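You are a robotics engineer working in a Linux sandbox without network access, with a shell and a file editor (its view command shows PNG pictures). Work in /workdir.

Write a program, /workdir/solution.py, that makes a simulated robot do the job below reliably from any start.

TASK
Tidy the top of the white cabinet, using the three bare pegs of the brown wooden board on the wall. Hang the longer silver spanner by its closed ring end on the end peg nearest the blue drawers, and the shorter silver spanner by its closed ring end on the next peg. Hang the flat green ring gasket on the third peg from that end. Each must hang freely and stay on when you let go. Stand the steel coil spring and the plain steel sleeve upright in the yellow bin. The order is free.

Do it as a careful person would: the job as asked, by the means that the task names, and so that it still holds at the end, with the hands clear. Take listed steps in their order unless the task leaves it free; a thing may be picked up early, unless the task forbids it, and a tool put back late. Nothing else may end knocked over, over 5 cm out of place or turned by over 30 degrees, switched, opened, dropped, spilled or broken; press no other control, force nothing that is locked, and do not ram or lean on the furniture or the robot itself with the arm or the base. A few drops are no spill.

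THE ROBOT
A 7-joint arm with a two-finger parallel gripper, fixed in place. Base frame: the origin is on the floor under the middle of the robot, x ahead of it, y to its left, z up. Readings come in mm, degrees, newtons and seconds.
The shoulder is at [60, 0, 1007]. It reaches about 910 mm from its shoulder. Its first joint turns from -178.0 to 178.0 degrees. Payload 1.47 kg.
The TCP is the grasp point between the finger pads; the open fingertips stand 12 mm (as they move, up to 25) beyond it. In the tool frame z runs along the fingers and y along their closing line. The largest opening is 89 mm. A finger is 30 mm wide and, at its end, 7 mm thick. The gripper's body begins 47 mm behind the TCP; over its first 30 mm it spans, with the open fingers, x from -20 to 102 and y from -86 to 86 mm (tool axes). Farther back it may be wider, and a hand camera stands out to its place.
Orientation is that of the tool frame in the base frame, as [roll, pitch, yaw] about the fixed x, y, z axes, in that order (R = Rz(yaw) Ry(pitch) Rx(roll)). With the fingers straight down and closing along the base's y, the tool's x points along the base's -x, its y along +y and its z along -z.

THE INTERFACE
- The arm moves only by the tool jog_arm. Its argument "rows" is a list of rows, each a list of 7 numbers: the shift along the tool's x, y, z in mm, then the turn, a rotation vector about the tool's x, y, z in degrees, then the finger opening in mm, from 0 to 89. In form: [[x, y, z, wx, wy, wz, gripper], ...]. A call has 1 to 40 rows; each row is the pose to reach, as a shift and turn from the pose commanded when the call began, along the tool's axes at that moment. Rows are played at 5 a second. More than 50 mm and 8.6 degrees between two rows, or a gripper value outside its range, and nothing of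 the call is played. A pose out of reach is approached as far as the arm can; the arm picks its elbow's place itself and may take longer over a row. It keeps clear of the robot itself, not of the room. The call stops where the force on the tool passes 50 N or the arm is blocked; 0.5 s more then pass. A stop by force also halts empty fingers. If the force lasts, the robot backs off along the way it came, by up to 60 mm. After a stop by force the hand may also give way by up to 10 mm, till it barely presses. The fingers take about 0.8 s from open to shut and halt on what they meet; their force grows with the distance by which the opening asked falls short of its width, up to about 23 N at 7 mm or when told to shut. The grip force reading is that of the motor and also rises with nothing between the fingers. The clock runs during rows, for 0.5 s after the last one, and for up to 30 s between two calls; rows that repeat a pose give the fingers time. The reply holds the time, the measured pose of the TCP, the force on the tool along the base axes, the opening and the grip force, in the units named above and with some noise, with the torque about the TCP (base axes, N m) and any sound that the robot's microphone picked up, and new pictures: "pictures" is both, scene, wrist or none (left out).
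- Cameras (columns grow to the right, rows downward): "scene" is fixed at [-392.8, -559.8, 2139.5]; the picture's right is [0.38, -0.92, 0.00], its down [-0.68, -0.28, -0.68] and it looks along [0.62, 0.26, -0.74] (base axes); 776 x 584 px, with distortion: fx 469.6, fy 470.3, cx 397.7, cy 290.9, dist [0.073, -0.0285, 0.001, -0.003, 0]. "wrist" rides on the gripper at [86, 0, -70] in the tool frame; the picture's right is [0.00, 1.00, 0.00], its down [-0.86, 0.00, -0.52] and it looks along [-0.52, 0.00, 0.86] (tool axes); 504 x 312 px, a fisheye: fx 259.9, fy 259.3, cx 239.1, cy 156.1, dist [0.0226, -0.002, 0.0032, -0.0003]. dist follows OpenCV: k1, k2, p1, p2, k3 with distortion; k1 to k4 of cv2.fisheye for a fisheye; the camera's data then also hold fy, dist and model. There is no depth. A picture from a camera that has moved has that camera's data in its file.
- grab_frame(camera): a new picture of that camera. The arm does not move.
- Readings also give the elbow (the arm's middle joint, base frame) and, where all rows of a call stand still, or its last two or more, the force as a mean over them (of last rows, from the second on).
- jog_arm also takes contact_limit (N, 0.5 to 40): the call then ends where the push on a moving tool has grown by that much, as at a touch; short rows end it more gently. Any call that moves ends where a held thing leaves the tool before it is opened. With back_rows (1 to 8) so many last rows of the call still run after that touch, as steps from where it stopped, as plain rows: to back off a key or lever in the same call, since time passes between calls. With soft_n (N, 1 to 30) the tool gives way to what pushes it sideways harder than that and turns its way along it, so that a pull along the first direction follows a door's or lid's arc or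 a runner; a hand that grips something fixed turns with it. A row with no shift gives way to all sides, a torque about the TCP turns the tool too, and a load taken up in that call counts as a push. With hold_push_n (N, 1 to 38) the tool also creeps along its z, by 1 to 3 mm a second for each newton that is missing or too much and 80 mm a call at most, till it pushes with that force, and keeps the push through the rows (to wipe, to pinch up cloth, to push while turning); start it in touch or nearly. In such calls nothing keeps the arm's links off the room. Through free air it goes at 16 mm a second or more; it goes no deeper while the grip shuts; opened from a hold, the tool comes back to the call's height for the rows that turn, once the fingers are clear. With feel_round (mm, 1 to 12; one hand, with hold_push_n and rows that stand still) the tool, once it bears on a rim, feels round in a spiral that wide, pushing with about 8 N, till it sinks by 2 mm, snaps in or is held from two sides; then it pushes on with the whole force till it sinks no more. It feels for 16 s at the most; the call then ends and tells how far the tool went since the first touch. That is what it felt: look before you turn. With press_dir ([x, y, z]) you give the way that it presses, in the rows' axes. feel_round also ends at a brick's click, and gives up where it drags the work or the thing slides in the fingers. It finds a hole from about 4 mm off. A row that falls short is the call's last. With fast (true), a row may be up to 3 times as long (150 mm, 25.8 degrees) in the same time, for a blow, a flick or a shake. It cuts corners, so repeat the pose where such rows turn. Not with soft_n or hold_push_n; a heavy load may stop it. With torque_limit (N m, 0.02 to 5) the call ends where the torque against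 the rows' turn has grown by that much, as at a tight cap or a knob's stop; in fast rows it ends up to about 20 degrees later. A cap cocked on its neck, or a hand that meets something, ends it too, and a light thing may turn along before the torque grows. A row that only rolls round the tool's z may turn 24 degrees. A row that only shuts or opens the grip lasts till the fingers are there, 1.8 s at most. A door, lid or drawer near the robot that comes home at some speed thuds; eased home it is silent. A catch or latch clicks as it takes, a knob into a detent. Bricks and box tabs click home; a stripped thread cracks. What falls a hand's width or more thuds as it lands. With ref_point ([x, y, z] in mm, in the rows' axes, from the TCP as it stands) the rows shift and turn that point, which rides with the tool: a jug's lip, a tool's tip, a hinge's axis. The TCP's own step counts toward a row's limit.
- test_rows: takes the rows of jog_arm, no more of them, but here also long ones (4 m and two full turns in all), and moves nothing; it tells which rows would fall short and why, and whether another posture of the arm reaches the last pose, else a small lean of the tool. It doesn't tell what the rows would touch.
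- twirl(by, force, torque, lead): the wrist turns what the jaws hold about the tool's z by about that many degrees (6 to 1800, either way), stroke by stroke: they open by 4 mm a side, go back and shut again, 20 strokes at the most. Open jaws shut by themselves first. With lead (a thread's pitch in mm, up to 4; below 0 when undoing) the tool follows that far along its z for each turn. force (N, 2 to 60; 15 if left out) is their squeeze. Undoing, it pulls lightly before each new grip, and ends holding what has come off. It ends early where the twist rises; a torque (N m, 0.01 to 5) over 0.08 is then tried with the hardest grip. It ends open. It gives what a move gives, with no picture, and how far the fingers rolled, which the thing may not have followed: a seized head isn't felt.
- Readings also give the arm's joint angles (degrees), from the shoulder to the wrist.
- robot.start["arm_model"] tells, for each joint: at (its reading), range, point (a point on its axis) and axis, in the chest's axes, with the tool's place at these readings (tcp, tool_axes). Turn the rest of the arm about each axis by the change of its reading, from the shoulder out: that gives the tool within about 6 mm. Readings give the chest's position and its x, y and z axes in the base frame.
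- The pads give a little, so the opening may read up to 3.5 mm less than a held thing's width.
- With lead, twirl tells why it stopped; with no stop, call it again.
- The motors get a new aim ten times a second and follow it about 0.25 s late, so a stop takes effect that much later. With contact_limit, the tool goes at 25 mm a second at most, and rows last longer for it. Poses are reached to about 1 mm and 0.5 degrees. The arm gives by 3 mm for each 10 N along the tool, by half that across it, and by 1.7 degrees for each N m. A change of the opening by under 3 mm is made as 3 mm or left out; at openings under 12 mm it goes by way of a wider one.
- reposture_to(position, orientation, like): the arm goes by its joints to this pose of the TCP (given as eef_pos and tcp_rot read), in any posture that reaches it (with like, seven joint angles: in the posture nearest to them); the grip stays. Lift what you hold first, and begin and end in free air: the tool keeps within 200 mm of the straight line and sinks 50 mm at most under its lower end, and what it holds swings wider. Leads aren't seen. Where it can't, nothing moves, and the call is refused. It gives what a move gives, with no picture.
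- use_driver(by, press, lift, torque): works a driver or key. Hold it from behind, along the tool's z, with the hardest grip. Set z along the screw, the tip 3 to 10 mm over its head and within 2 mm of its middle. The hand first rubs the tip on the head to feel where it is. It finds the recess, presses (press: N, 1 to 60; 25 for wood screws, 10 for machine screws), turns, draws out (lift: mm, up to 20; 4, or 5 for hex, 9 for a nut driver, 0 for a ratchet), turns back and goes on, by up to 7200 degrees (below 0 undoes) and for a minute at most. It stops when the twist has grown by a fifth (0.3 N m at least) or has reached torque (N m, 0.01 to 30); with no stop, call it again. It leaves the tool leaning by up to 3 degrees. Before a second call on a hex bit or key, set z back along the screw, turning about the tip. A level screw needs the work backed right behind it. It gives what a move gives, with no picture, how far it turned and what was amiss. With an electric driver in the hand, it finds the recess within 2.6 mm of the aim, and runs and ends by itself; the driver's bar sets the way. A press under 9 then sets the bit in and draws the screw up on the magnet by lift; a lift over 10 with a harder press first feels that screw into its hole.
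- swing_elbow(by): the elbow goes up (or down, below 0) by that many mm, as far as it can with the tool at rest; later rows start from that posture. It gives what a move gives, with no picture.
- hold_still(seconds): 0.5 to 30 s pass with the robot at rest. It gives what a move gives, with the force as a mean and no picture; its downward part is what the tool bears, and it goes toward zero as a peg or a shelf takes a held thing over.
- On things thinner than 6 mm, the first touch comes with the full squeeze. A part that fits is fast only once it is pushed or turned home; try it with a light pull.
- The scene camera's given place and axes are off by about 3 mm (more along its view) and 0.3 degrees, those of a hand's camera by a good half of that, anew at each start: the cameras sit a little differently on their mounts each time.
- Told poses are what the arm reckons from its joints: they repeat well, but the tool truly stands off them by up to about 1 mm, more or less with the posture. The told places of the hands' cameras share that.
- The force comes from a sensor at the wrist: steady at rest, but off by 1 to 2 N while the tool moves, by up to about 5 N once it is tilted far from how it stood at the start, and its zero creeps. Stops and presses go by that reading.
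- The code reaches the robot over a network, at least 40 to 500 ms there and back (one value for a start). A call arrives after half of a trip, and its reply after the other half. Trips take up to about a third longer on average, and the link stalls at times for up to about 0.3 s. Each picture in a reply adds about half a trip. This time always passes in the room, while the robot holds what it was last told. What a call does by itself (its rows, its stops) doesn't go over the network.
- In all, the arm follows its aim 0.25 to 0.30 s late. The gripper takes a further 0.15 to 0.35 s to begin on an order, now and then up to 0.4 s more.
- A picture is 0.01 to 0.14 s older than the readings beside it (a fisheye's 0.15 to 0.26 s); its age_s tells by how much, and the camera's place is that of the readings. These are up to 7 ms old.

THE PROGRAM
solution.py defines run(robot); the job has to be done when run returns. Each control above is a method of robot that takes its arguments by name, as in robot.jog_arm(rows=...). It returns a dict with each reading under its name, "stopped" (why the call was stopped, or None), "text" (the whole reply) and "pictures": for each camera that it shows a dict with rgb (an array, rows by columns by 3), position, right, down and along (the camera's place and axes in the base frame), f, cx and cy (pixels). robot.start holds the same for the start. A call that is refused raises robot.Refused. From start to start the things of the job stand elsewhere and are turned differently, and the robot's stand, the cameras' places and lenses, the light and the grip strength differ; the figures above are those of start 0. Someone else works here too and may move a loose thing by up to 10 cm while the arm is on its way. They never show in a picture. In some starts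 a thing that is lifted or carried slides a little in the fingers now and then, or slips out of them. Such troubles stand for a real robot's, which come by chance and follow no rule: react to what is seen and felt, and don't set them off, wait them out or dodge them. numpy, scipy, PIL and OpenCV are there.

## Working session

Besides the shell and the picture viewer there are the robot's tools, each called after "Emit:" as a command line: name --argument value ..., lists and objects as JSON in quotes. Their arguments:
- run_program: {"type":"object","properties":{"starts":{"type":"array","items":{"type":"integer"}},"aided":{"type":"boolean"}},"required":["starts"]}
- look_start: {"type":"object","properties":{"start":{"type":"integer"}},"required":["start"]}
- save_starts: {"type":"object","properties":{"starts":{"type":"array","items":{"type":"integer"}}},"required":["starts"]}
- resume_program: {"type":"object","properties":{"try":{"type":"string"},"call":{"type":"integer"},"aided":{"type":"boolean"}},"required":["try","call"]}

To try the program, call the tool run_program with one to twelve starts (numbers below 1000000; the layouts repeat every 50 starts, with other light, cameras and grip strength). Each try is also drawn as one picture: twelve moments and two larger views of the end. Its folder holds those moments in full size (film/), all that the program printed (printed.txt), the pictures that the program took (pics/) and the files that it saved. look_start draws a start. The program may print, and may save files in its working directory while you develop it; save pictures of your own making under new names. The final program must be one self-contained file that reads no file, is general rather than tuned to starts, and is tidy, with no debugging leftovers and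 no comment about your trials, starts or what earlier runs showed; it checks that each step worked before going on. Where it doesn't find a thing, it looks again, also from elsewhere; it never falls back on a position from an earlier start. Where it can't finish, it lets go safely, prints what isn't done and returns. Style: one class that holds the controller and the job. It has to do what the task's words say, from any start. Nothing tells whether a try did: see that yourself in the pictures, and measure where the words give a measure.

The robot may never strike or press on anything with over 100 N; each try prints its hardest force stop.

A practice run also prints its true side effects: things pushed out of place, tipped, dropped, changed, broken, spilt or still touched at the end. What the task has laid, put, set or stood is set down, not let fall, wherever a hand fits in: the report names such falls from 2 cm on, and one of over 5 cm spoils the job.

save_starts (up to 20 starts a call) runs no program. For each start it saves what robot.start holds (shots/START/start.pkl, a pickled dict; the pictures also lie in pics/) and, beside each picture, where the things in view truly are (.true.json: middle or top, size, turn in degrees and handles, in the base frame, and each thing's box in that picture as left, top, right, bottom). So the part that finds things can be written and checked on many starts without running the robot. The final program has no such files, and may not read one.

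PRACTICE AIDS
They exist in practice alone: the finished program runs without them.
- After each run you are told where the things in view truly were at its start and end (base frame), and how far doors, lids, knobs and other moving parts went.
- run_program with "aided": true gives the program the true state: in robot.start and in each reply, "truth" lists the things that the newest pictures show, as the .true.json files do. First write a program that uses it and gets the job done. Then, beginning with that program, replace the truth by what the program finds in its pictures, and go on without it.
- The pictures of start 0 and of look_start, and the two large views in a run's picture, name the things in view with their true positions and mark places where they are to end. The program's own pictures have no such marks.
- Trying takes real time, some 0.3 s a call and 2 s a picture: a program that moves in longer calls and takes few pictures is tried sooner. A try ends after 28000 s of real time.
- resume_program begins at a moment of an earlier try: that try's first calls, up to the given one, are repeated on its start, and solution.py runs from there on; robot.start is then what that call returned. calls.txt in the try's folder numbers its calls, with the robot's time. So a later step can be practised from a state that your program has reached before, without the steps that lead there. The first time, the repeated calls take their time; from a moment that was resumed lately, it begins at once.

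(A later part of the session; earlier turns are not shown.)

```bash
cd /workdir; cat src/a_head.py src/c_motion.py
```

```text
"""Tidies the white cabinet: spanners and gasket onto the pegs, spring and sleeve into the bin.

Everything is reckoned in the room frame, in mm and degrees. Its origin is on the floor under the
root of the end peg; x runs along the board towards the blue drawers, y into the board, z up.
The cameras find that frame and the loose things. Each path is checked against a model of the arm,
the hand, the load and the room before the arm is sent along it.
"""
from functools import cache
from itertools import product
from types import SimpleNamespace as Record

import cv2
import numpy as np
from scipy.ndimage import map_coordinates
from scipy.optimize import least_squares
from scipy.spatial.transform import Rotation

X, Y, UP = np.eye(3)
AS_IT_IS = np.zeros((1, 3)), np.eye(3)[None]

# The fixed furniture, as (lowest corner, highest corner).
TOP = 900.0
BOARD = ((-716, 1, 1199), (66, 14, 1459))
DRAWERS = ((138, -1418, 1200), (372, -458, 1800))
HANDLES = ((100, -1395, 1241), (140, -480, 1740))
CABINET = ((-186, -1284, 0), (363, -585, TOP))
CABINET_FRONT = ((-255, -1284, 0), (-186, -585, 875))
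WALLS = (((-2000, 20, 0), (600, 300, 2500)), ((372, -2500, 0), (700, 300, 2500)))

# A peg is a level rod that ends in a lip, which is bent up by 45 degrees.
PEG_PITCH, PEG_HEIGHT, PEG_RADIUS, PEG_SHANK, PEG_LIP = 130.0, 1400.0, 4.0, 69.5, 22.0
LIP_WAY = (Y - UP) / np.sqrt(2)
PEG_TIPS = np.array([(-peg * PEG_PITCH, -PEG_SHANK, PEG_HEIGHT) for peg in range(3)]) - PEG_LIP * LIP_WAY

# The bin's outer half sizes, its heights and its wall. Its own x runs towards its low front.
BIN = Record(length=100.0, width=70.0, height=70.0, front=42.0, wall=4.0, lip=8.0)

# Capsules round the arm's links when all joints read zero: link, two ends from the shoulder, radius.
LINKS = ((2, (0, 75, 0), (0, 70, 110), 52), (2, (0, 70, 110), (0, 0, 170), 48),
         (3, (0, 0, 170), (52, 25, 293), 50), (3, (52, 25, 293), (52, -55, 293), 50),
         (4, (52, -62, 293), (-25, -58, 365), 46), (4, (-25, -58, 365), (-25, 0, 375), 47),
         (4, (-25, 0, 375), (-25, 0, 490), 45), (5, (-25, 0, 490), (-25, -45, 570), 42),
         (5, (-25, -45, 570), (-25, -45, 635), 40), (6, (-25, -35, 635), (-25, 25, 635), 43),
         (6, (-25, 10, 635), (-101, 0, 635), 43), (6, (-101, 0, 635), (-101, 0, 725), 40),
         (6, (-25, 10, 640), (-90, 0, 700), 40))

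# The hand's camera and its line of sight, in the tool frame.
CAMERA_AT, CAMERA_WAY = np.array([86.0, 0, -70]), np.array([-0.516, 0, 0.856])

# Where the hand's camera is aimed to see all of the top: x, y, its distance, and the tool's tilt.
STATIONS = ((-20, -720, 380, 35), (170, -720, 370, 62), (170, -930, 370, 62), (120, -1120, 380, 62),
            (-20, -980, 380, 40))

# The farthest that the wrist gets from the shoulder.
REACH = 720.0

# Holds on a standing tube: how far under its top, which point of the pads lies there, and the cost.
UPRIGHT_HOLDS = ((18, (0, 0, 8), 0), (9, (0, 0, 12), 3), (6, (-6, 0, 13), 7))

# Holds on a lying tube: the tool's tilt from the tube's axis, and its roll. At a roll of 90 it takes the two ends.
LYING_HOLDS = (*product((56, 65, 75, 90, 105, 120, 135, 145, 155), [0]), (90, 90), (90, -90),
               *product((22, 29, 36, 45, 60, 75, 90, 105, 120), [180]))

# Merits are counted in mm of clearance.
LEAST_GAP, GOOD_GAP, EASY, PARKING_COST = 3.0, 14.0, 28.0, 8.0

MOST_SETBACKS, MOST_VAIN_SURVEYS = 30, 3


class Setback(Exception):
    """A step did not work; the text says what was seen or felt."""


def unit(vector):
    return np.asarray(vector, float) / np.linalg.norm(vector, axis=-1, keepdims=True)


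def heading(degrees):
    """Level unit vectors at these angles from x."""
    angle = np.radians(degrees)
    return np.stack([np.cos(angle), np.sin(angle), 0 * angle], -1)


def bearing(vector):
    return np.degrees(np.arctan2(vector[1], vector[0]))


def turn(axis, degrees):
    return Rotation.from_rotvec(unit(axis) * np.radians(degrees)).as_matrix()


def aim(z, x):
    """The frame with this z whose x lies nearest to the given one."""
    z = unit(z)
    x = unit(x - np.dot(x, z) * z)
    return np.column_stack([x, np.cross(z, x), z])


def leaning(azimuth, tilt):
    """The tool frame that leans from straight down towards the azimuth, camera uppermost."""
    return turn(UP, azimuth) @ turn(-Y, tilt) * (1, -1, -1)


def axes_of(thing):
    """A thing's own axes. A tube's z runs from its foot to its top; where it lies, its x points down."""
    return turn(UP, thing.yaw) @ turn(Y, thing.tilt)


def facing_board(pitch):
    """The frame whose z points at the board and down by the pitch, with x uppermost."""
    return leaning(90, 90 - pitch)


def in_steps(poses, step, angle):
    """The poses after the first, with so many put between that no step is longer than given."""
    steps = []
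    for (start, first), (end, last) in zip(poses, poses[1:]):
        twist = Rotation.from_matrix(first.T @ last).as_rotvec()
        count = int(np.ceil(max(np.linalg.norm(end - start) / step,
                                np.degrees(np.linalg.norm(twist)) / angle, 1e-6)))
        steps += [(start + (end - start) * part, first @ Rotation.from_rotvec(twist * part).as_matrix())
                  for part in np.arange(1, count + 1) / count]
    return steps


def capsule(start, end, radius):
    """A row of balls (x, y, z, radius) from start to end."""
    count = int(np.linalg.norm(np.subtract(end, start)) / radius * 1.2) + 2
    return np.column_stack([np.linspace(start, end, count), np.full(count, radius)])


def prism(middle, half, yaw=0.0, rounding=0.0):
    """An upright block, grown sideways by the rounding."""
    return [*middle, *half, np.radians(yaw), rounding]


def block(corners, grown=0.0):
    low, high = np.array(corners, float)
    return prism((low + high) / 2, (high - low) / 2 + grown)


def gaps(points, prisms):
    """The signed distance from each point to the nearest of the prisms; 120 if it is more."""
    prisms = np.array(prisms, np.float32)
    low, high = points.reshape(-1, 3).min(0), points.reshape(-1, 3).max(0)
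    sine, extent = np.abs(np.sin(prisms[:, 6:7])), prisms[:, 3:6] + prisms[:, 7:]
    extent = extent + sine * prisms[:, [4, 3, 5]] + 120
    near = ((prisms[:, :3] + extent > low) & (prisms[:, :3] - extent < high)).all(1)
    x, y, z, half_x, half_y, half_z, yaw, rounding = prisms[near].T
    points = points.astype(np.float32)[..., None, :]
    dx, dy = points[..., 0] - x, points[..., 1] - y
    along = np.abs(dx * np.cos(yaw) + dy * np.sin(yaw)) - half_x
    across = np.abs(dy * np.cos(yaw) - dx * np.sin(yaw)) - half_y

    def join(a, b):
        return np.sqrt(np.maximum(a, 0) ** 2 + np.maximum(b, 0) ** 2) + np.minimum(np.maximum(a, b), 0)

    return join(join(along, across) - rounding, np.abs(points[..., 2] - z) - half_z).min(-1, initial=120)


def on_top(point, margin=10.0):
    """Whether a point is over the cabinet's top, that far from its edges."""
    low, high = np.array(CABINET)[:, :2]
    return ((point[..., :2] > low + margin) & (point[..., :2] < high - margin)).all(-1)


def fingertip(opening):
    """How far the fingertips stand beyond the TCP; they swing on links of 55 mm."""
    return np.sqrt(55.0 ** 2 - (opening / 2 - 9) ** 2) - 30


@cache
def hand_balls(opening):
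    """Balls that fill the wrist, the gripper and its camera, in the tool frame."""
    tip, half = fingertip(opening), opening / 2
    finger = [capsule((-11.5, half + 3.5, tip - back), (11.5, half + 3.5, tip - back), 3.5) for back in (3, 8)]
    finger += [capsule((x, half + 7, tip - 16), (x, half + 7, tip - 42), 7.5) for x in (-8.5, 0, 8.5)]
    for x in (-6, 6):
        knuckle = (x, half + 43 - 0.11 * opening, tip - 65 - 0.16 * opening)
        finger += [capsule((x, half + 9, tip - 44), knuckle, 9), capsule(knuckle, (x, 45, -88), 9)]
    finger = np.vstack(finger)
    body = [capsule((x, -43, -54), (x, 43, -54), 9) for x in (-11, 11)]
    body += [capsule((0, radius - 54, z), (0, 54 - radius, z), radius)
             for z, radius in ((-68, 23), (-88, 28), (-110, 33), (-135, 39), (-165, 41))]
    body.append(capsule((0, 0, -190), (0, 0, -247), 40))
    camera = [capsule((86, 0, -70), (90, 0, -76), 20), capsule((35, 0, -130), (80, 0, -85), 8)]
    return np.vstack([finger, finger * (1, -1, 1, 1), *body, *camera])


class Tidier:
    """The arm's controller and the job."""

    def __init__(self, robot):
        self.robot = robot
        self.reading = robot.start
        self.opening = 89.0
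        self.load = None
        self.way_back = []
        self.random = np.random.default_rng(0)
        self.base_at, self.base_axes = np.zeros(3), np.eye(3)
        self.mount = np.zeros(6)
        self.tips = PEG_TIPS.copy()
        self.board_views, self.clutter = [], []
        self.surveys, self.vain_surveys, self.stale = 0, 0, True
        self.bin = Record(name="yellow bin", kind="bin", clear=0.40)
        self.long = Record(name="longer spanner", kind="spanner", clear=0.48, peg=0, span=242.0, outer=21.6,
                           inner=13.3, jaw=26.5, width=23.0, height=7.0, hold=74.0, balance=138.0)
        self.short = Record(name="shorter spanner", kind="spanner", clear=0.48, peg=1, span=164.0, outer=14.6,
                            inner=9.0, jaw=18.0, width=15.5, height=6.0, hold=68.0, balance=93.0)
        self.gasket = Record(name="ring gasket", kind="gasket", clear=0.45, peg=2, outer=55.0, inner=30.0,
                             width=28.0, height=3.0)
        self.sleeve = Record(name="sleeve", kind="tube", clear=0.41, outer=21.5, inner=17.0, foot=26.0,
                             width=44.0, height=70.0, lying=93.7)
        self.spring = Record(name="coil spring", kind="tube", clear=0.34, outer=21.5, inner=16.5, foot=21.5,
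                             width=44.0, height=50.0, lying=90.0)
        self.things = [self.long, self.short, self.gasket, self.sleeve, self.spring]
        for thing in self.things + [self.bin]:
            thing.at, thing.yaw, thing.tilt, thing.done = None, 0.0, 0.0, False
        self.learn_arm(robot.start["arm_model"], robot.start["chest position"])

    # ---------------------------------------------------------------- the arm's model

    def learn_arm(self, model, chest):
        """Takes over the joints' axes, and puts the links' balls where they are at the model's readings."""
        self.model_angles, self.limits = np.array(model["at"]), np.array(model["range"])
        self.pivots, self.axes = np.array(model["point"]) + chest, unit(model["axis"])
        self.crosses = np.cross(np.eye(3), self.axes[:, None])[:, None]
        self.model_tool = np.array(model["tcp"]) + chest, np.array(model["tool_axes"]).T
        self.limits[3, 0], self.limits[5] = 26, (-70, 150)
        turns, shifts = self.links(np.zeros((1, 7)))
        self.link_balls = []
        for link, start, end, radius in LINKS:
            balls = capsule(start, end, radius)
            balls[:, :3] = (balls[:, :3] + self.pivots[1] - shifts[link][0]) @ turns[link][0]
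            self.link_balls.append((link, balls))

    def links(self, joints):
        """For each link, the turns and shifts that take it from the model into the room, per posture."""
        angles = np.radians(joints - self.model_angles).T[..., None, None]
        steps = np.eye(3) + np.sin(angles) * self.crosses + (1 - np.cos(angles)) * (self.crosses @ self.crosses)
        turns, shifts = np.empty((8, len(joints), 3, 3)), np.empty((8, len(joints), 3))
        turns[0], shifts[0] = self.base_axes, self.base_at
        for link, (step, pivot) in enumerate(zip(steps, self.pivots)):
            turns[link + 1] = turns[link] @ step
            shifts[link + 1] = shifts[link] + (turns[link] - turns[link + 1]) @ pivot
        return turns, shifts

    def tool(self, turns, shifts):
        return turns[7] @ self.model_tool[0] + shifts[7], turns[7] @ self.model_tool[1]

    def solve(self, joints, pose, rounds):
        """Brings each posture to the pose by the least joint motion, as the arm does; tells which got there."""
        for _ in range(rounds):
            turns, shifts = self.links(joints)
            at, frame = self.tool(turns, shifts)
            left = pose[1] @ frame.transpose(0, 2, 1)
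            sines = (left - left.transpose(0, 2, 1))[:, (2, 0, 1), (1, 2, 0)] / 2
            sine = np.linalg.norm(sines, axis=1, keepdims=True) + 1e-9
            twist = sines / sine * np.arctan2(sine, (np.trace(left, 0, 1, 2)[:, None] - 1) / 2)
            error = np.hstack([pose[0] - at, 200 * twist])
            reached = np.linalg.norm(error, axis=1) < 1.0
            if reached.all():
                break
            axes = np.einsum("knij,kj->nki", turns[:7], self.axes)
            pivots = np.einsum("knij,kj->nki", turns[:7], self.pivots) + shifts[:7].transpose(1, 0, 2)
            effect = np.concatenate([np.cross(axes, at[:, None] - pivots), 200 * axes], 2)
            weights = np.linalg.solve(effect.transpose(0, 2, 1) @ effect + 50 * np.eye(6), error[..., None])
            step = np.degrees(effect @ weights)[..., 0]
            step /= np.maximum(1, np.abs(step).max(1, keepdims=True) / 20)
            joints = np.clip(joints + step, self.limits[:, 0] + 9, self.limits[:, 1] - 9)
        return joints, reached

    def wrist(self, pose):
        """Where the wrist is for a pose of the tool: from the shoulder, in the base's axes."""
        return self.base_axes.T @ (pose[0] - 247 * pose[1][:, 2] - self.base_at) - self.pivots[1]

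    def postures(self, pose):
        """Different postures that reach the pose with the elbow up."""
        wrist = self.wrist(pose)
        if np.linalg.norm(wrist) > REACH:
            return np.zeros((0, 7))
        seeds = [(bearing(wrist) + swing, lean, -swing, 85, 0, 60, roll)
                 for swing, lean, roll in product((0, -45, 45), (-25, 30), (-125, 0, 125))]
        joints, reached = self.solve(np.array(seeds), pose, 25)
        joints = joints[reached]
        return joints[np.unique(np.round(joints / 20), axis=0, return_index=True)[1]]

    def strain(self, joints):
        """How awkward each posture is: near a joint's end, twisted, or straight in the shoulder or the wrist."""
        room = np.minimum(joints - self.limits[:, 0], self.limits[:, 1] - joints)
        return (0.3 * np.maximum(25 - room, 0).sum(-1) + 0.15 * np.maximum(25 - joints[..., 5], 0)
                + 0.1 * np.maximum(8 - np.abs(joints[..., 1]), 0) + 0.03 * np.abs(joints[..., 2])
                + 0.01 * np.abs(joints[..., 4]))

    # ---------------------------------------------------------------- keeping clear

    def obstacles(self, without=()):
        """The room and the things in it as prisms, without those named. An unsurveyed top counts as covered."""
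        found = [block(corners, 5) for corners in (BOARD, DRAWERS, HANDLES, CABINET_FRONT)]
        found += [block(corners, 2) for corners in WALLS] + self.clutter
        found.append(block((CABINET[0], (*CABINET[1][:2], TOP - 40 if "top" in without else TOP + 75 * self.stale))))
        mast = self.base_at + self.base_axes @ (-100, 180, 1100)
        head = self.base_at + self.base_axes @ (-65, 150, 1545)
        found += [prism(mast, (0, 0, 400), rounding=55), prism(head, (0, 0, 85), rounding=115)]
        for peg in range(6):
            if ("peg", peg) not in without:
                found.append(prism((-peg * PEG_PITCH, -43, PEG_HEIGHT - 15), (5 + 25 * (peg > 2), 45, 35)))
        if self.bin.at is not None:
            found += self.bin_walls()
        for thing in self.things:
            if thing.name in without or thing.at is None:
                continue
            if thing.tilt:
                middle = thing.at + heading(thing.yaw) * thing.height / 2
                found.append(prism(middle, (thing.height / 2, thing.foot, thing.foot), thing.yaw))
            elif thing.kind == "tube":
                found.append(prism(thing.at + UP * thing.height / 2, (0, 0, thing.height / 2), 0, thing.outer + 1))
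                found.append(prism(thing.at + UP * 3, (0, 0, 3), 0, thing.foot))
            elif thing.done:
                drop = getattr(thing, "span", 0) / 2
                found.append(prism(thing.at - UP * drop, (thing.outer + 8, 25, drop + thing.outer + 8)))
            else:
                found.append(prism(thing.at + UP * 3, (0, 0, 4), 0, thing.outer))
                if thing.kind == "spanner":
                    jaw = thing.at - thing.span * heading(thing.yaw) + UP * 3
                    found.append(prism(jaw, (0, 0, 4), 0, thing.jaw))
                    found.append(prism((thing.at + jaw) / 2, (thing.span / 2, thing.width / 2, 5), thing.yaw))
        return found

    def bin_walls(self):
        axes, half = turn(UP, self.bin.yaw), BIN.wall / 2
        walls = [((0, side * (BIN.width - half)), (BIN.length, half), BIN.height) for side in (-1, 1)]
        walls.append(((BIN.length - half, 0), (half, BIN.width), BIN.front))
        walls.append(((half - BIN.length - BIN.lip / 2, 0), (half + BIN.lip / 2, BIN.width), BIN.height))
        return [prism(self.bin.at + axes @ (*at, height / 2), (*size, height / 2), self.bin.yaw)
                for at, size, height in walls]

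    @staticmethod
    def hand_gap(poses, balls, prisms):
        """The least gap that balls which ride on the tool keep, for each pose."""
        at, frames = np.array([pose[0] for pose in poses]), np.array([pose[1] for pose in poses])
        return (gaps(at[:, None] + balls[:, :3] @ frames.transpose(0, 2, 1), prisms) - balls[:, 3]).min(1)

    def arm_gap(self, joints, prisms, balls=None):
        """The least gap of the arm, and of balls that ride on the tool, for each posture."""
        turns, shifts = self.links(joints)
        points = [shifts[link][:, None] + row[:, :3] @ turns[link].transpose(0, 2, 1)
                  for link, row in self.link_balls]
        radii = np.concatenate([row[:, 3] for _, row in self.link_balls])
        gap = (gaps(np.concatenate(points, 1), prisms) - radii).min(1)
        if balls is None:
            return gap
        at, frames = self.tool(turns, shifts)
        column = prism(self.base_at + self.base_axes @ self.pivots[0] - UP * 400, (0, 0, 560), rounding=140)
        carried = gaps(at[:, None] + balls[:, :3] @ frames.transpose(0, 2, 1), prisms + [column])
        return np.minimum(gap, (carried - balls[:, 3]).min(1))

    def best_posture(self, path, prisms, starts=None):
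        """The merit and the posture from which the arm best follows the path; None if it can't.

        Without postures to start from, the path is worked back from its end, where it is tightest.
        """
        steps = in_steps(path if starts is not None else path[::-1], 25, 8)
        course = [starts if starts is not None else self.postures(path[-1])]
        for pose in steps:
            if not len(course[-1]):
                return None
            joints, reached = self.solve(course[-1], pose, 6)
            reached &= np.abs(joints - course[-1]).max(1) < 25
            course = [passed[reached] for passed in course + [joints]]
        if not len(course[-1]):
            return None
        course = np.array(course if starts is not None else course[::-1])
        gap = self.arm_gap(course.reshape(-1, 7), prisms).reshape(course.shape[:2]).min(0)
        merit = (np.minimum(gap, GOOD_GAP) - self.strain(course).max(0)
                 - 0.006 * np.abs(course[0] - self.joints).sum(1))
        best = np.argmax(np.where(gap >= LEAST_GAP, merit, -np.inf))
        return Record(merit=merit[best], joints=course[0, best]) if gap[best] >= LEAST_GAP else None

    def detours(self, start, goal, count=400):
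        """Random postures between two, the shortest detours first. Half keep the tool near the straight line."""
        first, last = self.tool(*self.links(np.array([start, goal])))[0]
        part, spread = self.random.uniform(0, 1, (count, 1)), self.random.uniform(3, 45, (count, 1))
        vias = start + (goal - start) * part + spread * self.random.normal(size=(count, 7))
        at, frames = self.tool(*self.links(vias))
        at[::2] = (first + (last - first) * part + 60 * self.random.normal(size=(count, 3)))[::2]
        vias = np.clip(self.solve(vias, (at, frames), 6)[0], self.limits[:, 0] + 15, self.limits[:, 1] - 15)
        return vias[np.argsort(sum(np.linalg.norm(vias - joints, axis=1) + 0.3 * np.linalg.norm(at - end, axis=1)
                                   for joints, end in ((start, first), (goal, last))))]

    def route(self, start, goal, prisms, balls, depth=2):
        """Postures between which straight joint motions keep clear, ending with the goal; None if none is found."""
        ends = self.arm_gap(np.array([start, goal]), prisms, balls)

        def clear(a, b):
            course = np.linspace(a, b, int(np.abs(b - a).sum() / 4) + 2)
            needed = np.full(len(course), 25.0)
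            for end, gap in zip((start, goal), ends):
                needed = np.minimum(needed, gap - 2 + 0.4 * np.abs(course - end).sum(1))
            return all((self.arm_gap(course[part], prisms, balls) >= needed[part]).all()
                       for part in (slice(0, None, 5), slice(None)))

        if clear(start, goal):
            return [goal]
        vias, reachable = self.detours(start, goal), []
        for via in vias[self.arm_gap(vias, prisms, balls) > 35][:90]:
            if clear(start, via):
                if clear(via, goal):
                    return [via, goal]
                reachable.append(via)
        for via in reachable[:3] if depth else ():
            rest = self.route(via, goal, prisms, balls, depth - 1)
            if rest:
                return [via] + rest
        return None

    # ---------------------------------------------------------------- moving

    @property
    def joints(self):
        return np.array(self.reading["joint angles"])

    @property
    def pose(self):
        frame = Rotation.from_euler("xyz", self.reading["tcp_rot"], degrees=True).as_matrix()
        return self.base_at + self.base_axes @ self.reading["eef_pos"], self.base_axes @ frame

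    def carried_balls(self):
        balls = hand_balls(round(self.reading["gripper_width"]))
        return np.vstack([balls, self.load.hold.balls]) if self.load else balls

    def call(self, control, **arguments):
        """Runs a control of the robot and tells why it stopped, if it did. A lost load is a setback."""
        self.reading = getattr(self.robot, control)(**arguments)
        stopped = self.reading["stopped"]
        if self.load and (abs(self.reading["gripper_width"] - self.load.width) > 6
                          or "left the tool" in (stopped or "")):
            thing, self.load = self.load.thing, None
            raise Setback(f"the {thing.name} left the fingers")
        return stopped

    def jog(self, poses, step=35.0, feel=None):
        """Moves the tool in straight lines. With feel (N) it ends at a touch, and tells whether there was one."""
        steps = in_steps([self.pose] + list(poses), step, 7)
        limit = {"contact_limit": feel} if feel else {}
        for first in range(0, len(steps), 40):
            at, frame = self.pose
            rows = [[*frame.T @ (to - at), *Rotation.from_matrix(frame.T @ turned).as_rotvec(degrees=True),
                     self.opening] for to, turned in steps[first:first + 40]]
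            stopped = self.call("jog_arm", rows=np.array(rows).tolist(), **limit)
            if stopped and feel:
                return True
            if stopped or np.linalg.norm(self.pose[0] - steps[first:first + 40][-1][0]) > 8:
                raise Setback(f"the arm fell short of its aim ({stopped or 'no stop was told'})")
        return False

    def shift(self, offset, **how):
        at, frame = self.pose
        return self.jog([(at + offset, frame)], **how)

    def settle(self, pose):
        """Goes to a pose nearby and takes up what the arm's play leaves of the way."""
        self.jog([pose], step=15)
        if np.linalg.norm(self.pose[0] - pose[0]) > 1.0:
            self.jog([pose])

    def grip(self, opening, press=None):
        """Opens or shuts the fingers and tells their opening then. With press (N) they bear on the top meanwhile."""
        before, self.opening = [0, 0, 0, 0, 0, 0, self.opening], float(opening)
        rows = [[0, 0, 0, 0, 0, 0, self.opening]] * 4
        if press:
            self.call("jog_arm", rows=[before] * 4 + rows, hold_push_n=press, press_dir=(-self.pose[1][2]).tolist())
        else:
            self.call("jog_arm", rows=rows)
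        return self.reading["gripper_width"]

    def travel(self, goal):
        """Takes the arm to a posture by a route that keeps clear."""
        for _ in range(4):
            if self.off_posture(goal) < 1.5:
                return
            route = self.route(self.joints, goal, self.obstacles(), self.carried_balls())
            if route and all(self.sweep(posture) for posture in route):
                return
        raise Setback("no clear way was found for the arm")

    def sweep(self, goal):
        """A straight joint motion; tells whether the arm made it.

        It goes in parts in which the tool keeps near a line and no joint sinks much more than the tool does.
        """
        start = self.joints
        turns, shifts = self.links(np.linspace(start, goal, 21))
        at, frames = self.tool(turns, shifts)
        heights = np.einsum("knj,kj->nk", turns[:7, :, 2], self.pivots) + shifts[:7, :, 2].T
        floor = min(at[0, 2], at[-1, 2])
        if (np.linalg.norm(np.cross(at - at[0], unit(at[-1] - at[0] + 1e-6)), axis=1).max() > 120
                or at[:, 2].min() < floor - 30 or (heights[0] - heights).max() > 65 + at[0, 2] - floor
                or np.abs(goal - start).max() > 150):
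            return self.sweep((start + goal) / 2) and self.sweep(goal)
        angles = Rotation.from_matrix(self.base_axes.T @ frames[-1]).as_euler("xyz", degrees=True)
        try:
            stopped = self.call("reposture_to", position=(self.base_axes.T @ (at[-1] - self.base_at)).tolist(),
                                orientation=angles.tolist(), like=goal.tolist())
        except self.robot.Refused:
            return np.abs(goal - start).max() > 25 and self.sweep((start + goal) / 2) and self.sweep(goal)
        if stopped:
            raise Setback(f"the arm was stopped on its way ({stopped})")
        return self.off_posture(goal) < 10

    def off_posture(self, goal):
        """How far the joints are from a posture. Under an upright upper arm, the first and third act as one."""
        off = self.joints - goal
        return np.abs([off[0] + off[2], off[0] * np.sin(np.radians(goal[1])), off[1], *off[3:]]).max()

    def face(self, target, distance, leanings):
        """Points the hand's camera at a target, by the best of some (azimuth, tilt); tells whether any would do."""
        prisms, best = self.obstacles(), None
        for rank, (azimuth, tilt) in enumerate(leanings):
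            frame = leaning(azimuth, tilt)
            pose = target - frame @ (CAMERA_AT + CAMERA_WAY * distance), frame
            posture = self.best_posture([pose], prisms)
            if posture and self.arm_gap(posture.joints[None], prisms, self.carried_balls())[0] > 25:
                if not best or posture.merit - rank > best[0]:
                    best = posture.merit - rank, posture.joints
                if best[0] > GOOD_GAP - 5 - rank:
                    break
        if best:
            self.travel(best[1])
        return bool(best)
```

```bash
cd /workdir; cat src/b_vision.py src/d_see.py
```

```text
# An outline is a list of parts (look, samples). A sample is a point on an edge, the edge's way, and two
# normals: the edge shows where the first faces the camera and the second does not. A null normal sets no terms.
# A look weighs the logarithms of red, green and blue. Under "plain" any edge counts; under the others,
# the colour has to be on the edge's left.
LOOKS = {"plain": ((1 / 3, 1 / 3, 1 / 3), (0.5, 0, -0.5)), "warm": ((1, 0, -1),), "cold": ((-1, 0, 1),),
         "green": ((-1, 1, 0),), "light": ((1 / 3, 1 / 3, 1 / 3),)}


def line(start, end, count, front=0.0, back=0.0):
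    samples = np.zeros((count, 4, 3))
    samples[:, 0] = np.linspace(start, end, 2 * count + 1)[1::2]
    samples[:, 1], samples[:, 2], samples[:, 3] = unit(np.subtract(end, start)), front, back
    return samples


def arc(middle, radius, count, start=0, end=360):
    outward = heading(np.linspace(start, end, 2 * count + 1)[1::2])
    return np.stack([middle + radius * outward, np.cross(UP, outward) * np.sign(end - start), 0 * outward, 0 * outward], 1)


def tube_end(middle, normal, outer, inner):
    """A tube's end: its two rims where it faces the camera, and the near side of the outer one where it doesn't."""
    face, side = np.vstack([arc(middle, outer, 24), arc(middle, inner, 18)]), arc(middle, outer, 24)
    face[:, 2], side[:, 2], side[:, 3] = normal, unit(side[:, 0] - middle), normal
    return face, side


def solid(side, across, spacing):
    """The rim of a convex solid: one side's corners, clockwise as seen from outside it, and the way across."""
    side, samples = np.array(side, float), []
    ways = unit(np.roll(side, -1, 0) - side)
    normals, inward = unit(np.cross(ways, across)), unit(across)
    for corner, following, normal, before in zip(side, np.roll(side, -1, 0), normals, np.roll(normals, 1, 0)):
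        for start, end, one, other in ((corner, following, normal, -inward), (corner + across, corner, normal, before),
                                       (following + across, corner + across, normal, inward)):
            count = int(np.linalg.norm(end - start) / spacing) + 1
            samples += [line(start, end, count, one, other), line(end, start, count, other, one)]
    return np.vstack(samples)


def box(corners, spacing):
    (left, front, low), (right, back, high) = corners
    return solid([(left, front, low), (left, front, high), (right, front, high), (right, front, low)],
                 Y * (back - front), spacing)


def outline_of(thing, lying=False):
    """The edges by which a thing is known, in its own frame."""
    if thing.kind == "bin":
        length, width, height = BIN.length - 1, BIN.width - 2, BIN.height - 3
        side = [(-length, -width, 0), (-length - BIN.lip, -width, height), (length, -width, height), (length, -width, 0)]
        rim = solid(side, 2 * width * Y, 25)
        front = np.array([(length, -width, BIN.front), (length, width, BIN.front)])
        return [("warm", rim[(rim[:, 0, 0] < length) | (rim[:, 0, 2] < height)]), ("plain", line(*front, 12))]
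    top = UP * (thing.height - 1)
    if thing.kind == "gasket":
        return [("green", np.vstack([arc(top, thing.outer, 36), arc(top, thing.inner, 20, 360, 0)]))]
    if thing.kind == "spanner":
        jaw, edges = top - X * thing.span, [arc(top, thing.outer, 18, -140, 140), arc(top, thing.inner, 18)]
        for side in (-1, 1):
            beside, mouth = Y * side * thing.width / 2 + UP * thing.height / 2, jaw + Y * side * (thing.inner - 0.3)
            edges += [line(beside - X * thing.outer, beside - X * (thing.span - thing.jaw), 14),
                      arc(jaw, thing.jaw, 8, side * 35, side * 150), line(mouth - X * 0.85 * thing.jaw, mouth, 3),
                      line(mouth + X, jaw + X * 0.56 * thing.inner, 2)]
        return [("plain", np.vstack(edges))]
    upper, lower = tube_end(top, UP, thing.outer, thing.inner), tube_end(UP * 1.5, -UP, thing.foot, thing.inner)
    edges = [line(Y * side * thing.outer + UP * 8, Y * side * thing.outer + top, 10) for side in (-1, 1)]
    return [("plain", np.vstack(edges + [upper[0], lower[1]] + [upper[1], lower[0]] * lying))]


def posed(thing, axes):
    """What its outline needs of a thing's axes: of a tube, only the one that it is round about."""
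    return axes[..., 2] if thing.kind == "tube" else axes


def pixels(view, points):
    """The columns and rows at which points, given in a camera's own axes, show in its picture."""
    x, y, z = np.moveaxis(points, -1, 0)
    k = [float(value) for value in view.dist]
    if view.model == "fisheye":
        off = np.hypot(x, y) + 1e-3
        angle = np.arctan2(off, z)
        square = np.minimum(angle * angle, 2)
        scale = angle * (1 + square * (k[0] + square * (k[1] + square * (k[2] + square * k[3])))) / off
        x, y = x * scale, y * scale
    else:
        x, y = x / np.maximum(z, 1), y / np.maximum(z, 1)
        square = np.minimum(x * x + y * y, 2)
        scale = 1 + square * (k[0] + square * (k[1] + square * k[4])) + 2 * (k[2] * y + k[3] * x)
        x, y = x * scale + k[3] * square, y * scale + k[2] * square
    return view.cx - 0.5 + view.f * x, view.cy - 0.5 + view.fy * y


def edge_table(view, look, spread):
    """For 16 ways, how clear an edge running that way is within the spread of each pixel, from 0 to 255."""
    if (look, spread) in view.tables:
        return view.tables[look, spread]
    if spread:
        disc = cv2.getStructuringElement(cv2.MORPH_ELLIPSE, (2 * spread + 1,) * 2)
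        table = [cv2.dilate(layer, disc) for layer in edge_table(view, look, 0)]
    else:
        layers = [view.logs @ np.float32(weights) for weights in LOOKS[look]]
        slopes = np.array([[cv2.Scharr(layer, -1, *way, scale=1 / 32) for way in ((1, 0), (0, 1))] for layer in layers])
        steep = np.sqrt((slopes ** 2).sum((0, 1))) + 1e-6
        clear = 255 * steep / (cv2.dilate(steep, np.ones((5, 5))) + 0.025)
        table = []
        for x, y, _ in heading(np.arange(16) * 22.5).tolist():
            across = (slopes[:, 0] * y - slopes[:, 1] * x) / steep
            table.append(clear * ((across if look == "plain" else np.maximum(across, 0)) ** 2).sum(0) ** 2)
    view.tables[look, spread] = np.array(table, np.uint8)
    return view.tables[look, spread]


def turns_about(axis, degrees):
    return Rotation.from_rotvec(np.radians(degrees)[:, None] * axis).as_matrix()


def sixteenth(angle):
    return np.round(angle * (8 / np.pi)).astype(int) % 16


def placed(balls, at, axes):
    return np.column_stack([at + balls[:, :3] @ axes.T, balls[:, 3]])


def peg_outline():
    """A peg's edges about its tip, as seen from the front."""
    axes = aim(-LIP_WAY, X)
    edges = [arc(0 * UP, PEG_RADIUS, 14) @ axes.T]
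    for side in (-1, 1):
        beside = X * side * PEG_RADIUS
        bend = beside + LIP_WAY * PEG_LIP
        edges += [line(beside, bend, 3), line(bend, bend + Y * PEG_SHANK, 6)]
    return np.vstack(edges)


def top_outline(count):
    (left, front, _), (right, back, _) = CABINET
    corners = np.array([(left, front, TOP), (right, front, TOP), (right, back, TOP), (left, back, TOP)])
    return np.vstack([line(start, end, count) for start, end in zip(corners, np.roll(corners, -1, 0))])


def furniture_outline():
    """The room's large edges, by which it is found from afar."""
    return [("warm", box(BOARD, 40)), ("cold", box(np.add(DRAWERS, (14 * X, 0 * X)), 70)), ("light", top_outline(12))]


def room_outline():
    """The edges by which the room is measured from nearby."""
    pegs = [peg_outline() + np.outer((1, 0, 0, 0), tip) for tip in PEG_TIPS]
    return [("warm", box(BOARD, 15)), ("light", top_outline(25)), ("plain", np.vstack(pegs))]


@cache
def bin_balls():
    """Balls that fill the bin's walls, in its own frame."""
    corners = [np.array((x * (BIN.length - 2), y * (BIN.width - 2), 0)) for x, y in ((1, 1), (-1, 1), (-1, -1), (1, -1))]
    heights = (BIN.height, BIN.height, BIN.height, BIN.front)
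    return np.vstack([capsule(start + UP * z, end + UP * z, 5) for start, end, height
                      in zip(corners, np.roll(corners, -1, 0), heights) for z in np.linspace(4, height - 3, 9)])

    # ---------------------------------------------------------------- matching outlines to pictures

    def view(self, picture):
        """A picture made ready for matching, with what the hand covers counted as unseen."""
        logs = np.log(cv2.GaussianBlur(picture["rgb"].astype(np.float32), (0, 0), 0.6) + 12)
        view = Record(**picture, logs=logs, tables={}, on_hand=picture["model"] == "fisheye")
        view.doubt = 0 if view.on_hand else 3
        view.depth = np.zeros(logs.shape[:2], np.float32)
        view.depth[2:-2, 2:-2] = np.inf
        return self.hidden(view, placed(hand_balls(round(self.reading["gripper_width"])), *self.pose))

    def camera(self, view):
        """A view's place and axes in the room."""
        axes = self.base_axes @ np.column_stack([view.right, view.down, view.along])
        at = self.base_at + self.base_axes @ view.position
        if view.on_hand:
            return at + axes @ self.mount[:3], axes @ Rotation.from_rotvec(self.mount[3:], degrees=True).as_matrix()
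        return at, axes

    def hidden(self, view, balls, nearer=0.0):
        """The view with whatever is behind these balls, or less than so much before them, counted as unseen."""
        eye, axes = self.camera(view)
        local, depth = (balls[:, :3] - eye) @ axes, np.full_like(view.depth, np.inf)
        distances, (columns, rows) = np.linalg.norm(local, axis=1), pixels(view, local)
        for ball in np.argsort(-distances):
            distance, radius = distances[ball], balls[ball, 3]
            if local[ball, 2] > 0.3 * distance > 0.6 * radius:
                cv2.circle(depth, (round(columns[ball]), round(rows[ball])), round(view.f * radius / distance + 2),
                           distance - radius - nearer, -1)
        return Record(**{**vars(view), "depth": np.minimum(depth, view.depth)})

    def cast(self, view, samples, at, axes):
        """Where samples show in a view for each pose, which way they run, and how much each counts.

        For a round thing only its axis is given; the samples are then turned about it to face the camera.
        """
        eye, camera = self.camera(view)
        if axes.ndim == 2:
            side = unit(np.cross(axes, at - eye) + 1e-9)
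            axes = np.stack([np.cross(side, axes), side, axes], -1)
        kind = np.float32 if len(at) > 1 else float
        to_camera, place = (axes.transpose(0, 2, 1) @ camera).astype(kind), ((at - eye) @ camera).astype(kind)
        point, way, front, back = samples.astype(kind).transpose(1, 0, 2)
        local = point @ to_camera + place[:, None]
        column, row = pixels(view, local)
        right, down = np.subtract(pixels(view, local + way @ to_camera), (column, row))
        height, width = view.depth.shape
        cell = np.clip(row + 0.5, 0, height - 1).astype(int) * width + np.clip(column + 0.5, 0, width - 1).astype(int)
        distance, sight = np.sqrt(np.einsum("nsi,nsi->ns", local, local)), (to_camera @ place[..., None])[..., 0]
        facing = (sight @ front.T + (point * front).sum(1) <= 0) & (sight @ back.T + (point * back).sum(1) >= 0)
        seen = facing & (distance < view.depth.ravel()[cell])
        return Record(column=column, row=row, cell=cell, angle=np.arctan2(down, right), distance=distance[seen],
                      facing=facing, weight=seen * np.minimum(np.hypot(right, down), 1))

    def agreement(self, views, outline, at, axes, slack, wholly=0.0):
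        """How well the pictures bear an outline out at each pose, from 0 to 1, if it may be off by the slack (mm).

        With wholly, edges that should show but are in none of the pictures count so much against it.
        """
        found, weight = np.zeros(len(at)), np.zeros(len(at))
        for look, samples in outline:
            shown, facing = np.zeros((2, len(at), len(samples)), np.float32)
            for view in views:
                cast = self.cast(view, samples, at, axes)
                shown += cast.weight
                facing += cast.facing / len(views)
                if len(cast.distance):
                    spread = slack * view.f / np.median(cast.distance[::7]) + view.doubt
                    table = edge_table(view, look, max(s for s in (0, 1, 2, 3, 4, 6, 9, 13, 19) if s <= spread + 0.3))
                    found += (cast.weight * table.ravel()[sixteenth(cast.angle) * view.depth.size + cast.cell]).sum(1)
            weight += (shown + 0.08 + wholly * facing * (shown == 0)).sum(1)
        return found / weight / 255

    def fit(self, views, outline, place, start, reach, step, beam=40, wholly=0.0, pull=0.0):
        """The values, within reach of the start, that place an outline best, and how well it fits there.

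        place turns rows of values into poses. The search narrows from a grid with the given steps, each of
        which should move the outline by about as many mm as the first. Straying from the start costs up to the pull.
        """
        step = np.array(step, float)
        spans = [np.arange(-count, count + 1) for count in np.round(reach / np.where(step, step, np.inf))]
        grid, around = np.array(list(product(*spans))), np.array(list(product(*[(-1, 0, 1) if size else (0,) for size in step])))
        while True:
            values = start + grid * step
            scores = np.concatenate([self.agreement(views, outline, *place(part), 0.6 * step[0], wholly)
                                     for part in np.array_split(values, len(values) // 2000 + 1)])
            scores -= pull * np.minimum(step[0] * np.linalg.norm(grid, axis=1) / 15, 1)
            best = np.argsort(-scores)[:beam]
            if step[0] < 0.3:
                return values[best[0]], scores[best[0]]
            grid = np.unique((2 * grid[best, None] + around).reshape(-1, len(step)), axis=0)
            step, beam = step / 2, max(beam // 2, 6)

    def edge_marks(self, view, look, samples, reach):
        """The samples of the room that have a clear edge within reach (pixels), with its place and normal."""
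        cast = self.cast(view, samples, *AS_IT_IS)
        normals = np.column_stack([-np.sin(cast.angle[0]), np.cos(cast.angle[0])])
        offsets = np.linspace(-reach, reach, 4 * reach + 1)
        spots = np.column_stack([cast.column[0], cast.row[0]])[:, None] + offsets[:, None] * normals[:, None]
        layers = np.broadcast_to(sixteenth(cast.angle).T, spots.shape[:2])
        clear = map_coordinates(edge_table(view, look, 0), [layers, spots[..., 1], spots[..., 0]], float, order=1)
        peak = np.maximum(clear - 0.75 * clear.max(1, keepdims=True), 0) + 1e-9
        peak *= np.abs(offsets - offsets[clear.argmax(1), None]) < 1.6
        marks = (spots * peak[..., None]).sum(1) / peak.sum(1)[:, None]
        weights = np.sqrt(cast.weight[0] * clear.max(1) / 255)
        kept = (weights > 0) & (clear.max(1) > 70)
        return Record(view=view, samples=samples[kept], marks=marks[kept], normals=normals[kept], weights=weights[kept])

    # ---------------------------------------------------------------- finding the room

    def look(self, camera="wrist", at_load=False):
        """A new view, once the arm is at rest. Unless it is to show the load, what that covers counts as unseen."""
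        self.call("hold_still", seconds=0.5)
        view = self.view(self.robot.grab_frame(camera=camera)["pictures"][camera])
        return view if at_load else self.past_load(view)

    def past_load(self, view):
        return self.hidden(view, placed(self.load.hold.balls, *self.pose)) if self.load else view

    def look_down(self, x, y, distance, tilt, swing=0.0):
        """A view of a spot on the top, in a list that is empty if the arm can't get one."""
        target = np.array([x, y, TOP])
        radial = bearing(target - self.base_at)
        leanings = [(radial * part + swing, tilt + off) for off in (0, -10, 10, -20) for part in (0.5, 0, 1, 1.5)]
        return [self.look()] if self.face(target, distance, leanings) else []

    def look_at_pegs(self, azimuth):
        """A view of the bare pegs' end of the board, in a list that is empty if the arm can't get one."""
        target = np.array([-PEG_PITCH, -40, PEG_HEIGHT - 30])
        return [self.look()] if self.face(target, 300, [(azimuth, tilt) for tilt in (82, 75, 100)]) else []

    @property
    def stand(self):
        """Where the robot stands in the room: x, y and yaw."""
        return np.array([*self.base_at[:2], bearing(self.base_axes[:, 0])])

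    @stand.setter
    def stand(self, values):
        self.base_at, self.base_axes = np.array([values[0], values[1], 0.0]), turn(UP, values[2])

    def fit_stand(self, views, outline, start, reach, step, wholly=0.0):
        """Takes the stand from which the room's outline fits best, and tells how well."""
        def place(values):
            axes = self.base_axes @ turns_about(UP, -values[:, 2])
            return self.base_at - (axes[..., :2] @ values[:, :2, None])[..., 0], axes

        self.stand, score = self.fit(views, outline, place, start, reach, (step, step, step / 15), 200, wholly)
        return score

    def find_room(self):
        """Finds where the robot stands: roughly with the fixed camera, then from the board with the hand's."""
        if not any(self.fit_stand([self.look("scene")], furniture_outline(), (-450, -600, 0), (400, 400, 180), 50, 0.5)
                   > 0.18 for _ in range(3)):
            raise Setback("the board, the drawers and the cabinet were not found")
        rough = self.stand
        for azimuth in (105, 70, 90, 120, 55):
            self.board_views += self.look_at_pegs(azimuth)
            if len(self.board_views) > 1:
                if self.fit_stand(self.board_views, room_outline(), rough, (40, 40, 3), 10) > 0.25:
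                    return
                self.stand = rough
        raise Setback("the pegs were not found")

    def calibrate(self, views):
        """Adjusts the robot's stand, and how the hand's camera sits, till the room's edges agree in all views."""
        def misses(values):
            self.mount, self.stand = values[:6], values[6:]
            found = [self.mount / (2, 2, 3, 0.25, 0.25, 0.25)]
            for edges in marked:
                cast = self.cast(edges.view, edges.samples, *AS_IT_IS)
                off = ((np.column_stack([cast.column[0], cast.row[0]]) - edges.marks) * edges.normals).sum(1)
                found.append(edges.weights * off / (1 + (off / 0.7) ** 2) ** 0.35)
            return np.concatenate(found)

        for reach in (6, 4, 3, 2):
            marked = [self.edge_marks(view, *part, reach) for view, part in product(views, room_outline())]
            values = least_squares(misses, [*self.mount, *self.stand], max_nfev=6).x
            self.mount, self.stand = values[:6], values[6:]

    # ---------------------------------------------------------------- finding things

    def in_bin(self, points):
        """Whether points are over the bin's floor."""
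        if self.bin.at is None:
            return np.zeros(points.shape[:-1], bool)
        return (np.abs((points - self.bin.at) @ turn(UP, self.bin.yaw))[..., :2] < (BIN.length, BIN.width)).all(-1)

    def floor(self, points):
        """The height of what a tube rests on at these points."""
        return TOP + BIN.wall * self.in_bin(points)

    def locate(self, thing, views, tilt, reach=None, wholly=0.0):
        """A thing's best place in the views: within reach (mm) of where it was, or else anywhere on the top."""
        ahead = -thing.height / 2 if tilt else getattr(thing, "span", 0) / 2
        turning = 1.7 if tilt else 0.5 * (thing.kind in ("spanner", "bin"))
        (low, high), margin = np.array(CABINET)[:, :2], 10 if tilt else 20

        def place(values):
            middle = np.column_stack([np.clip(values[:, :2], low + margin, high - margin), np.full(len(values), TOP)])
            if thing.kind == "tube":
                middle[:, 2] = self.floor(middle) + thing.foot * bool(tilt)
            return middle + ahead * heading(values[:, 2]), posed(thing, turns_about(UP, values[:, 2]) @ turn(Y, tilt))

        def best(start, reach, step, *how):
            values, score = self.fit(views, outline_of(thing, bool(tilt)), place, start, reach,
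                                     (step, step, turning * step), *how)
            return Record(at=place(values[None])[0][0], yaw=values[2], tilt=tilt, score=score, values=values)

        if reach:
            start = [*(thing.at - ahead * heading(thing.yaw))[:2], thing.yaw]
            return best(start, (reach, reach, min(reach * turning, 50)), max(reach / 5, 3), 40, wholly, 0.05)
        found = best([*(low + high) / 2, 0], (*(high - low) / 2, 180), 12 if tilt else 20 if turning else 8, 300, 1.0)
        if turning:
            turned = best(found.values + (0, 0, 180), (12, 12, 12 * turning), 3, 40, 1.0)
            return max(found, turned, key=lambda it: it.score)
        return found

    def unhidden(self, views, thing):
        """The views without what the other things cover or lie close behind."""
        others = [placed(self.thing_balls(other), other.at, axes_of(other)) for other in self.things
                  if other is not thing and other.at is not None and other.at[2] < TOP + 100]
        others += [[(*patch[:3], 22)] for patch in self.clutter]
        if others:
            views = [self.hidden(view, np.vstack(others) + (0, 0, 0, 6), 30) for view in views]
        if thing is not self.bin and self.bin.at is not None:
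            views = [self.hidden(view, placed(bin_balls(), self.bin.at, turn(UP, self.bin.yaw)), 3) for view in views]
        return views

    def coloured_things(self, views):
        """Prisms over the coloured things that the views show on the top. Yellow is the bin or its reflection."""
        low, high = np.array(CABINET)[:, :2]
        cells = np.stack(np.meshgrid(*[np.arange(a, b, 5) for a, b in zip(low, high)]), -1)
        samples = np.zeros((cells.size // 2, 4, 3))
        samples[:, 0, :2], samples[:, 0, 2], samples[:, 1] = cells.reshape(-1, 2), TOP + 15, X
        coloured, seen = np.zeros(len(samples)), np.zeros(len(samples))
        for view in views:
            cast = self.cast(view, samples, *AS_IT_IS)
            visible, tints = cast.weight[0] > 0, np.diff(view.logs).reshape(-1, 2)[cast.cell[0]]
            if visible.any():
                tints = tints - np.median(tints[visible], 0)
                coloured += visible * (np.linalg.norm(tints, axis=1) > 0.2) * (tints[:, 1] > -0.1)
                seen += visible
        points = samples[:, 0] - UP * 15
        marked = (coloured > 0.7 * seen) & (gaps(points, self.obstacles(["top"])) > 12) & ~self.in_bin(points)
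        count, labels = cv2.connectedComponents(np.uint8(marked).reshape(cells.shape[:2]))
        patches = [cv2.minAreaRect(np.float32(cells[labels == label])) for label in range(1, count)
                   if (labels == label).sum() >= 6]
        return [prism((*middle, TOP + 18), (*np.divide(size, 2), 18), yaw, 20) for middle, size, yaw in patches]

    def search(self, thing, views):
        """Finds a thing on the top; a tube may stand or lie. A doubtful place is looked at from nearer."""
        for distance, swing in ((260, 0), (300, 25), (None, None)):
            open_views = self.unhidden(views, thing)
            found = self.locate(thing, open_views, 0)
            if found.score < thing.clear and thing.kind == "tube":
                found = max(found, self.locate(thing, open_views, thing.lying), key=lambda it: it.score)
            if found.score >= thing.clear or not distance:
                break
            views += self.look_down(*found.values[:2], distance, 50, swing)
        if found.score > 0.85 * thing.clear:
            thing.at, thing.yaw, thing.tilt = found.at, found.yaw, found.tilt
        thing.done = thing.done and thing.at is not None and not thing.tilt and self.in_bin(thing.at)

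    def survey(self):
        """Looks over the top, from other places each time, and finds all that lies or stands there."""
        sought = [thing for thing in (self.bin, self.gasket, self.long, self.short, self.sleeve, self.spring)
                  if not (self.load and self.load.thing is thing or thing.done and thing.kind != "tube")]
        for thing in sought:
            thing.at = None
        if not self.load and self.opening < 80:
            self.grip(89)
        self.clutter, views = [], []
        for station in STATIONS:
            views += self.look_down(*(*station, 0) + self.random.uniform(-1, 1, 5) * (20, 20, 0, 5, 15) * bool(self.surveys))
        self.surveys += 1
        self.calibrate(self.board_views + views)
        for thing in sought:
            if thing.kind not in ("bin", "gasket") and not self.clutter:
                self.clutter = self.coloured_things(self.unhidden(views, None))
            self.search(thing, views)
        self.stale = False

    def see_again(self, thing, within=8.0, view=None):
        """Looks from where the hand is whether a thing is still within so many mm of its place, and notes it anew."""
        views = self.unhidden([view or self.look()], thing)
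        found = self.locate(thing, views, thing.tilt, 100 if thing is self.bin else within + 7)
        if found.score < 0.7 * thing.clear or np.linalg.norm(found.at - thing.at) > within:
            self.stale = True
            raise Setback(f"the {thing.name} is not seen where it was")
        if thing is not self.bin:
            thing.at, thing.yaw = found.at, found.yaw

    def see_load(self, view):
        """Takes the hold that a flat load is seen to be in, if it is seen clearly, and tells whether it was."""
        (at, frame), thing, hold = self.pose, self.load.thing, self.load.first_hold
        pads = np.array([0, 0, fingertip(self.load.width) - 3])

        def in_tool(values):
            turns = turns_about(Y, values[:, 3])
            return pads + values[:, :3] - turns @ (pads + hold.offset @ hold.frame), turns @ hold.frame.T

        def place(values):
            middles, axes = in_tool(values)
            return at + middles @ frame.T, frame @ axes

        values, score = self.fit([view], outline_of(thing), place, (0, 0, 1, 0), (24, 0, 0, 30), (3, 2, 1, 2), 100, 0.2)
        if score > 0.7 * thing.clear:
            (middle,), (axes,) = in_tool(values[None])
            self.load.hold = self.hold_of(thing, -middle @ axes, axes.T, hold.width)
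        return score > 0.7 * thing.clear

    def see_slide(self, view):
        """Looks whether a tube has slid down in the fingers, which is a setback: it has to be taken anew.

        Its top is the widest ring that shows clearly.
        """
        (at, frame), thing, hold = self.pose, self.load.thing, self.load.hold
        axes, slides = frame @ hold.frame.T, np.arange(-4, 43, 2.0)
        shifts = np.array(list(product(-slides, np.arange(-6, 6.1, 0.75), np.arange(-2, 2.1, 0.5))))[:, (1, 2, 0)]
        scores = self.agreement([view], [("plain", arc(UP * (thing.height - 1), thing.outer, 36))],
                                at + (shifts - hold.offset) @ axes.T, np.tile(axes[:, 2], (len(shifts), 1)), 0)
        scores = scores.reshape(len(slides), -1).max(1)
        slide = slides[np.argmax(scores > 0.7 * scores.max())]
        if slide > 11:
            self.load.hold = self.hold_of(thing, hold.offset + UP * slide, hold.frame, hold.width)
            self.load.later = self.load.first_hold
            raise Setback(f"the {thing.name} has slid down in the fingers")

    def see_tip(self, view, peg):
        """Notes where a peg's tip is seen, if it is seen clearly."""
        def place(values):
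            return values, np.broadcast_to(np.eye(3), (len(values), 3, 3))

        tip, score = self.fit([view], [("plain", peg_outline())], place, PEG_TIPS[peg], (4, 0, 4), (1, 0, 1))
        if score > 0.3:
            self.tips[peg] = tip

    def seen_done(self, thing, view):
        """Whether a view shows a thing hanging on its peg, or standing in the bin; if so, notes its place."""
        def place(values):
            axes = turns_about(Y, values[:, 1]) @ turns_about(UP, values[:, 2]) @ turns_about(X, values[:, 3])
            axes = axes @ aim(-Y, UP)
            rest = PEG_TIPS[thing.peg] * X + values[:, :1] * Y + UP * (PEG_HEIGHT + PEG_RADIUS)
            return rest - axes @ (thing.inner, 0, thing.height / 2), axes

        if thing.kind == "tube":
            found = self.locate(thing, self.unhidden([view], thing), 0, 15, 0.5)
            at, seen = found.at, found.score > 0.9 * thing.clear and self.in_bin(found.at)
        else:
            values, score = self.fit([view], outline_of(thing), place, (-40, 0, 0, 0), (36, 6, 32, 4), (6, 3, 8, 4),
                                     100, 0.5)
            at, seen = place(values[None])[0][0], score > 0.7 * thing.clear
        if seen:
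            thing.at = at
        return seen

    def confirm(self, things):
        """Checks that things are where they belong: from here, and then from elsewhere. Any other is a setback."""
        view = self.look()
        doubtful = [thing for thing in things if not self.seen_done(thing, view)]
        for thing, swing in product(list(doubtful), (0, -20, 20)):
            if thing in doubtful:
                for view in (self.look_down(*thing.at[:2], 260, 45, swing) if thing.kind == "tube"
                             else self.look_at_pegs(90 + swing)):
                    doubtful = [other for other in doubtful if not self.seen_done(other, view)]
        for thing in doubtful:
            if thing.kind != "tube":
                thing.done = False
        if doubtful:
            raise Setback(f"the {doubtful[0].name} is not seen where it belongs")
```

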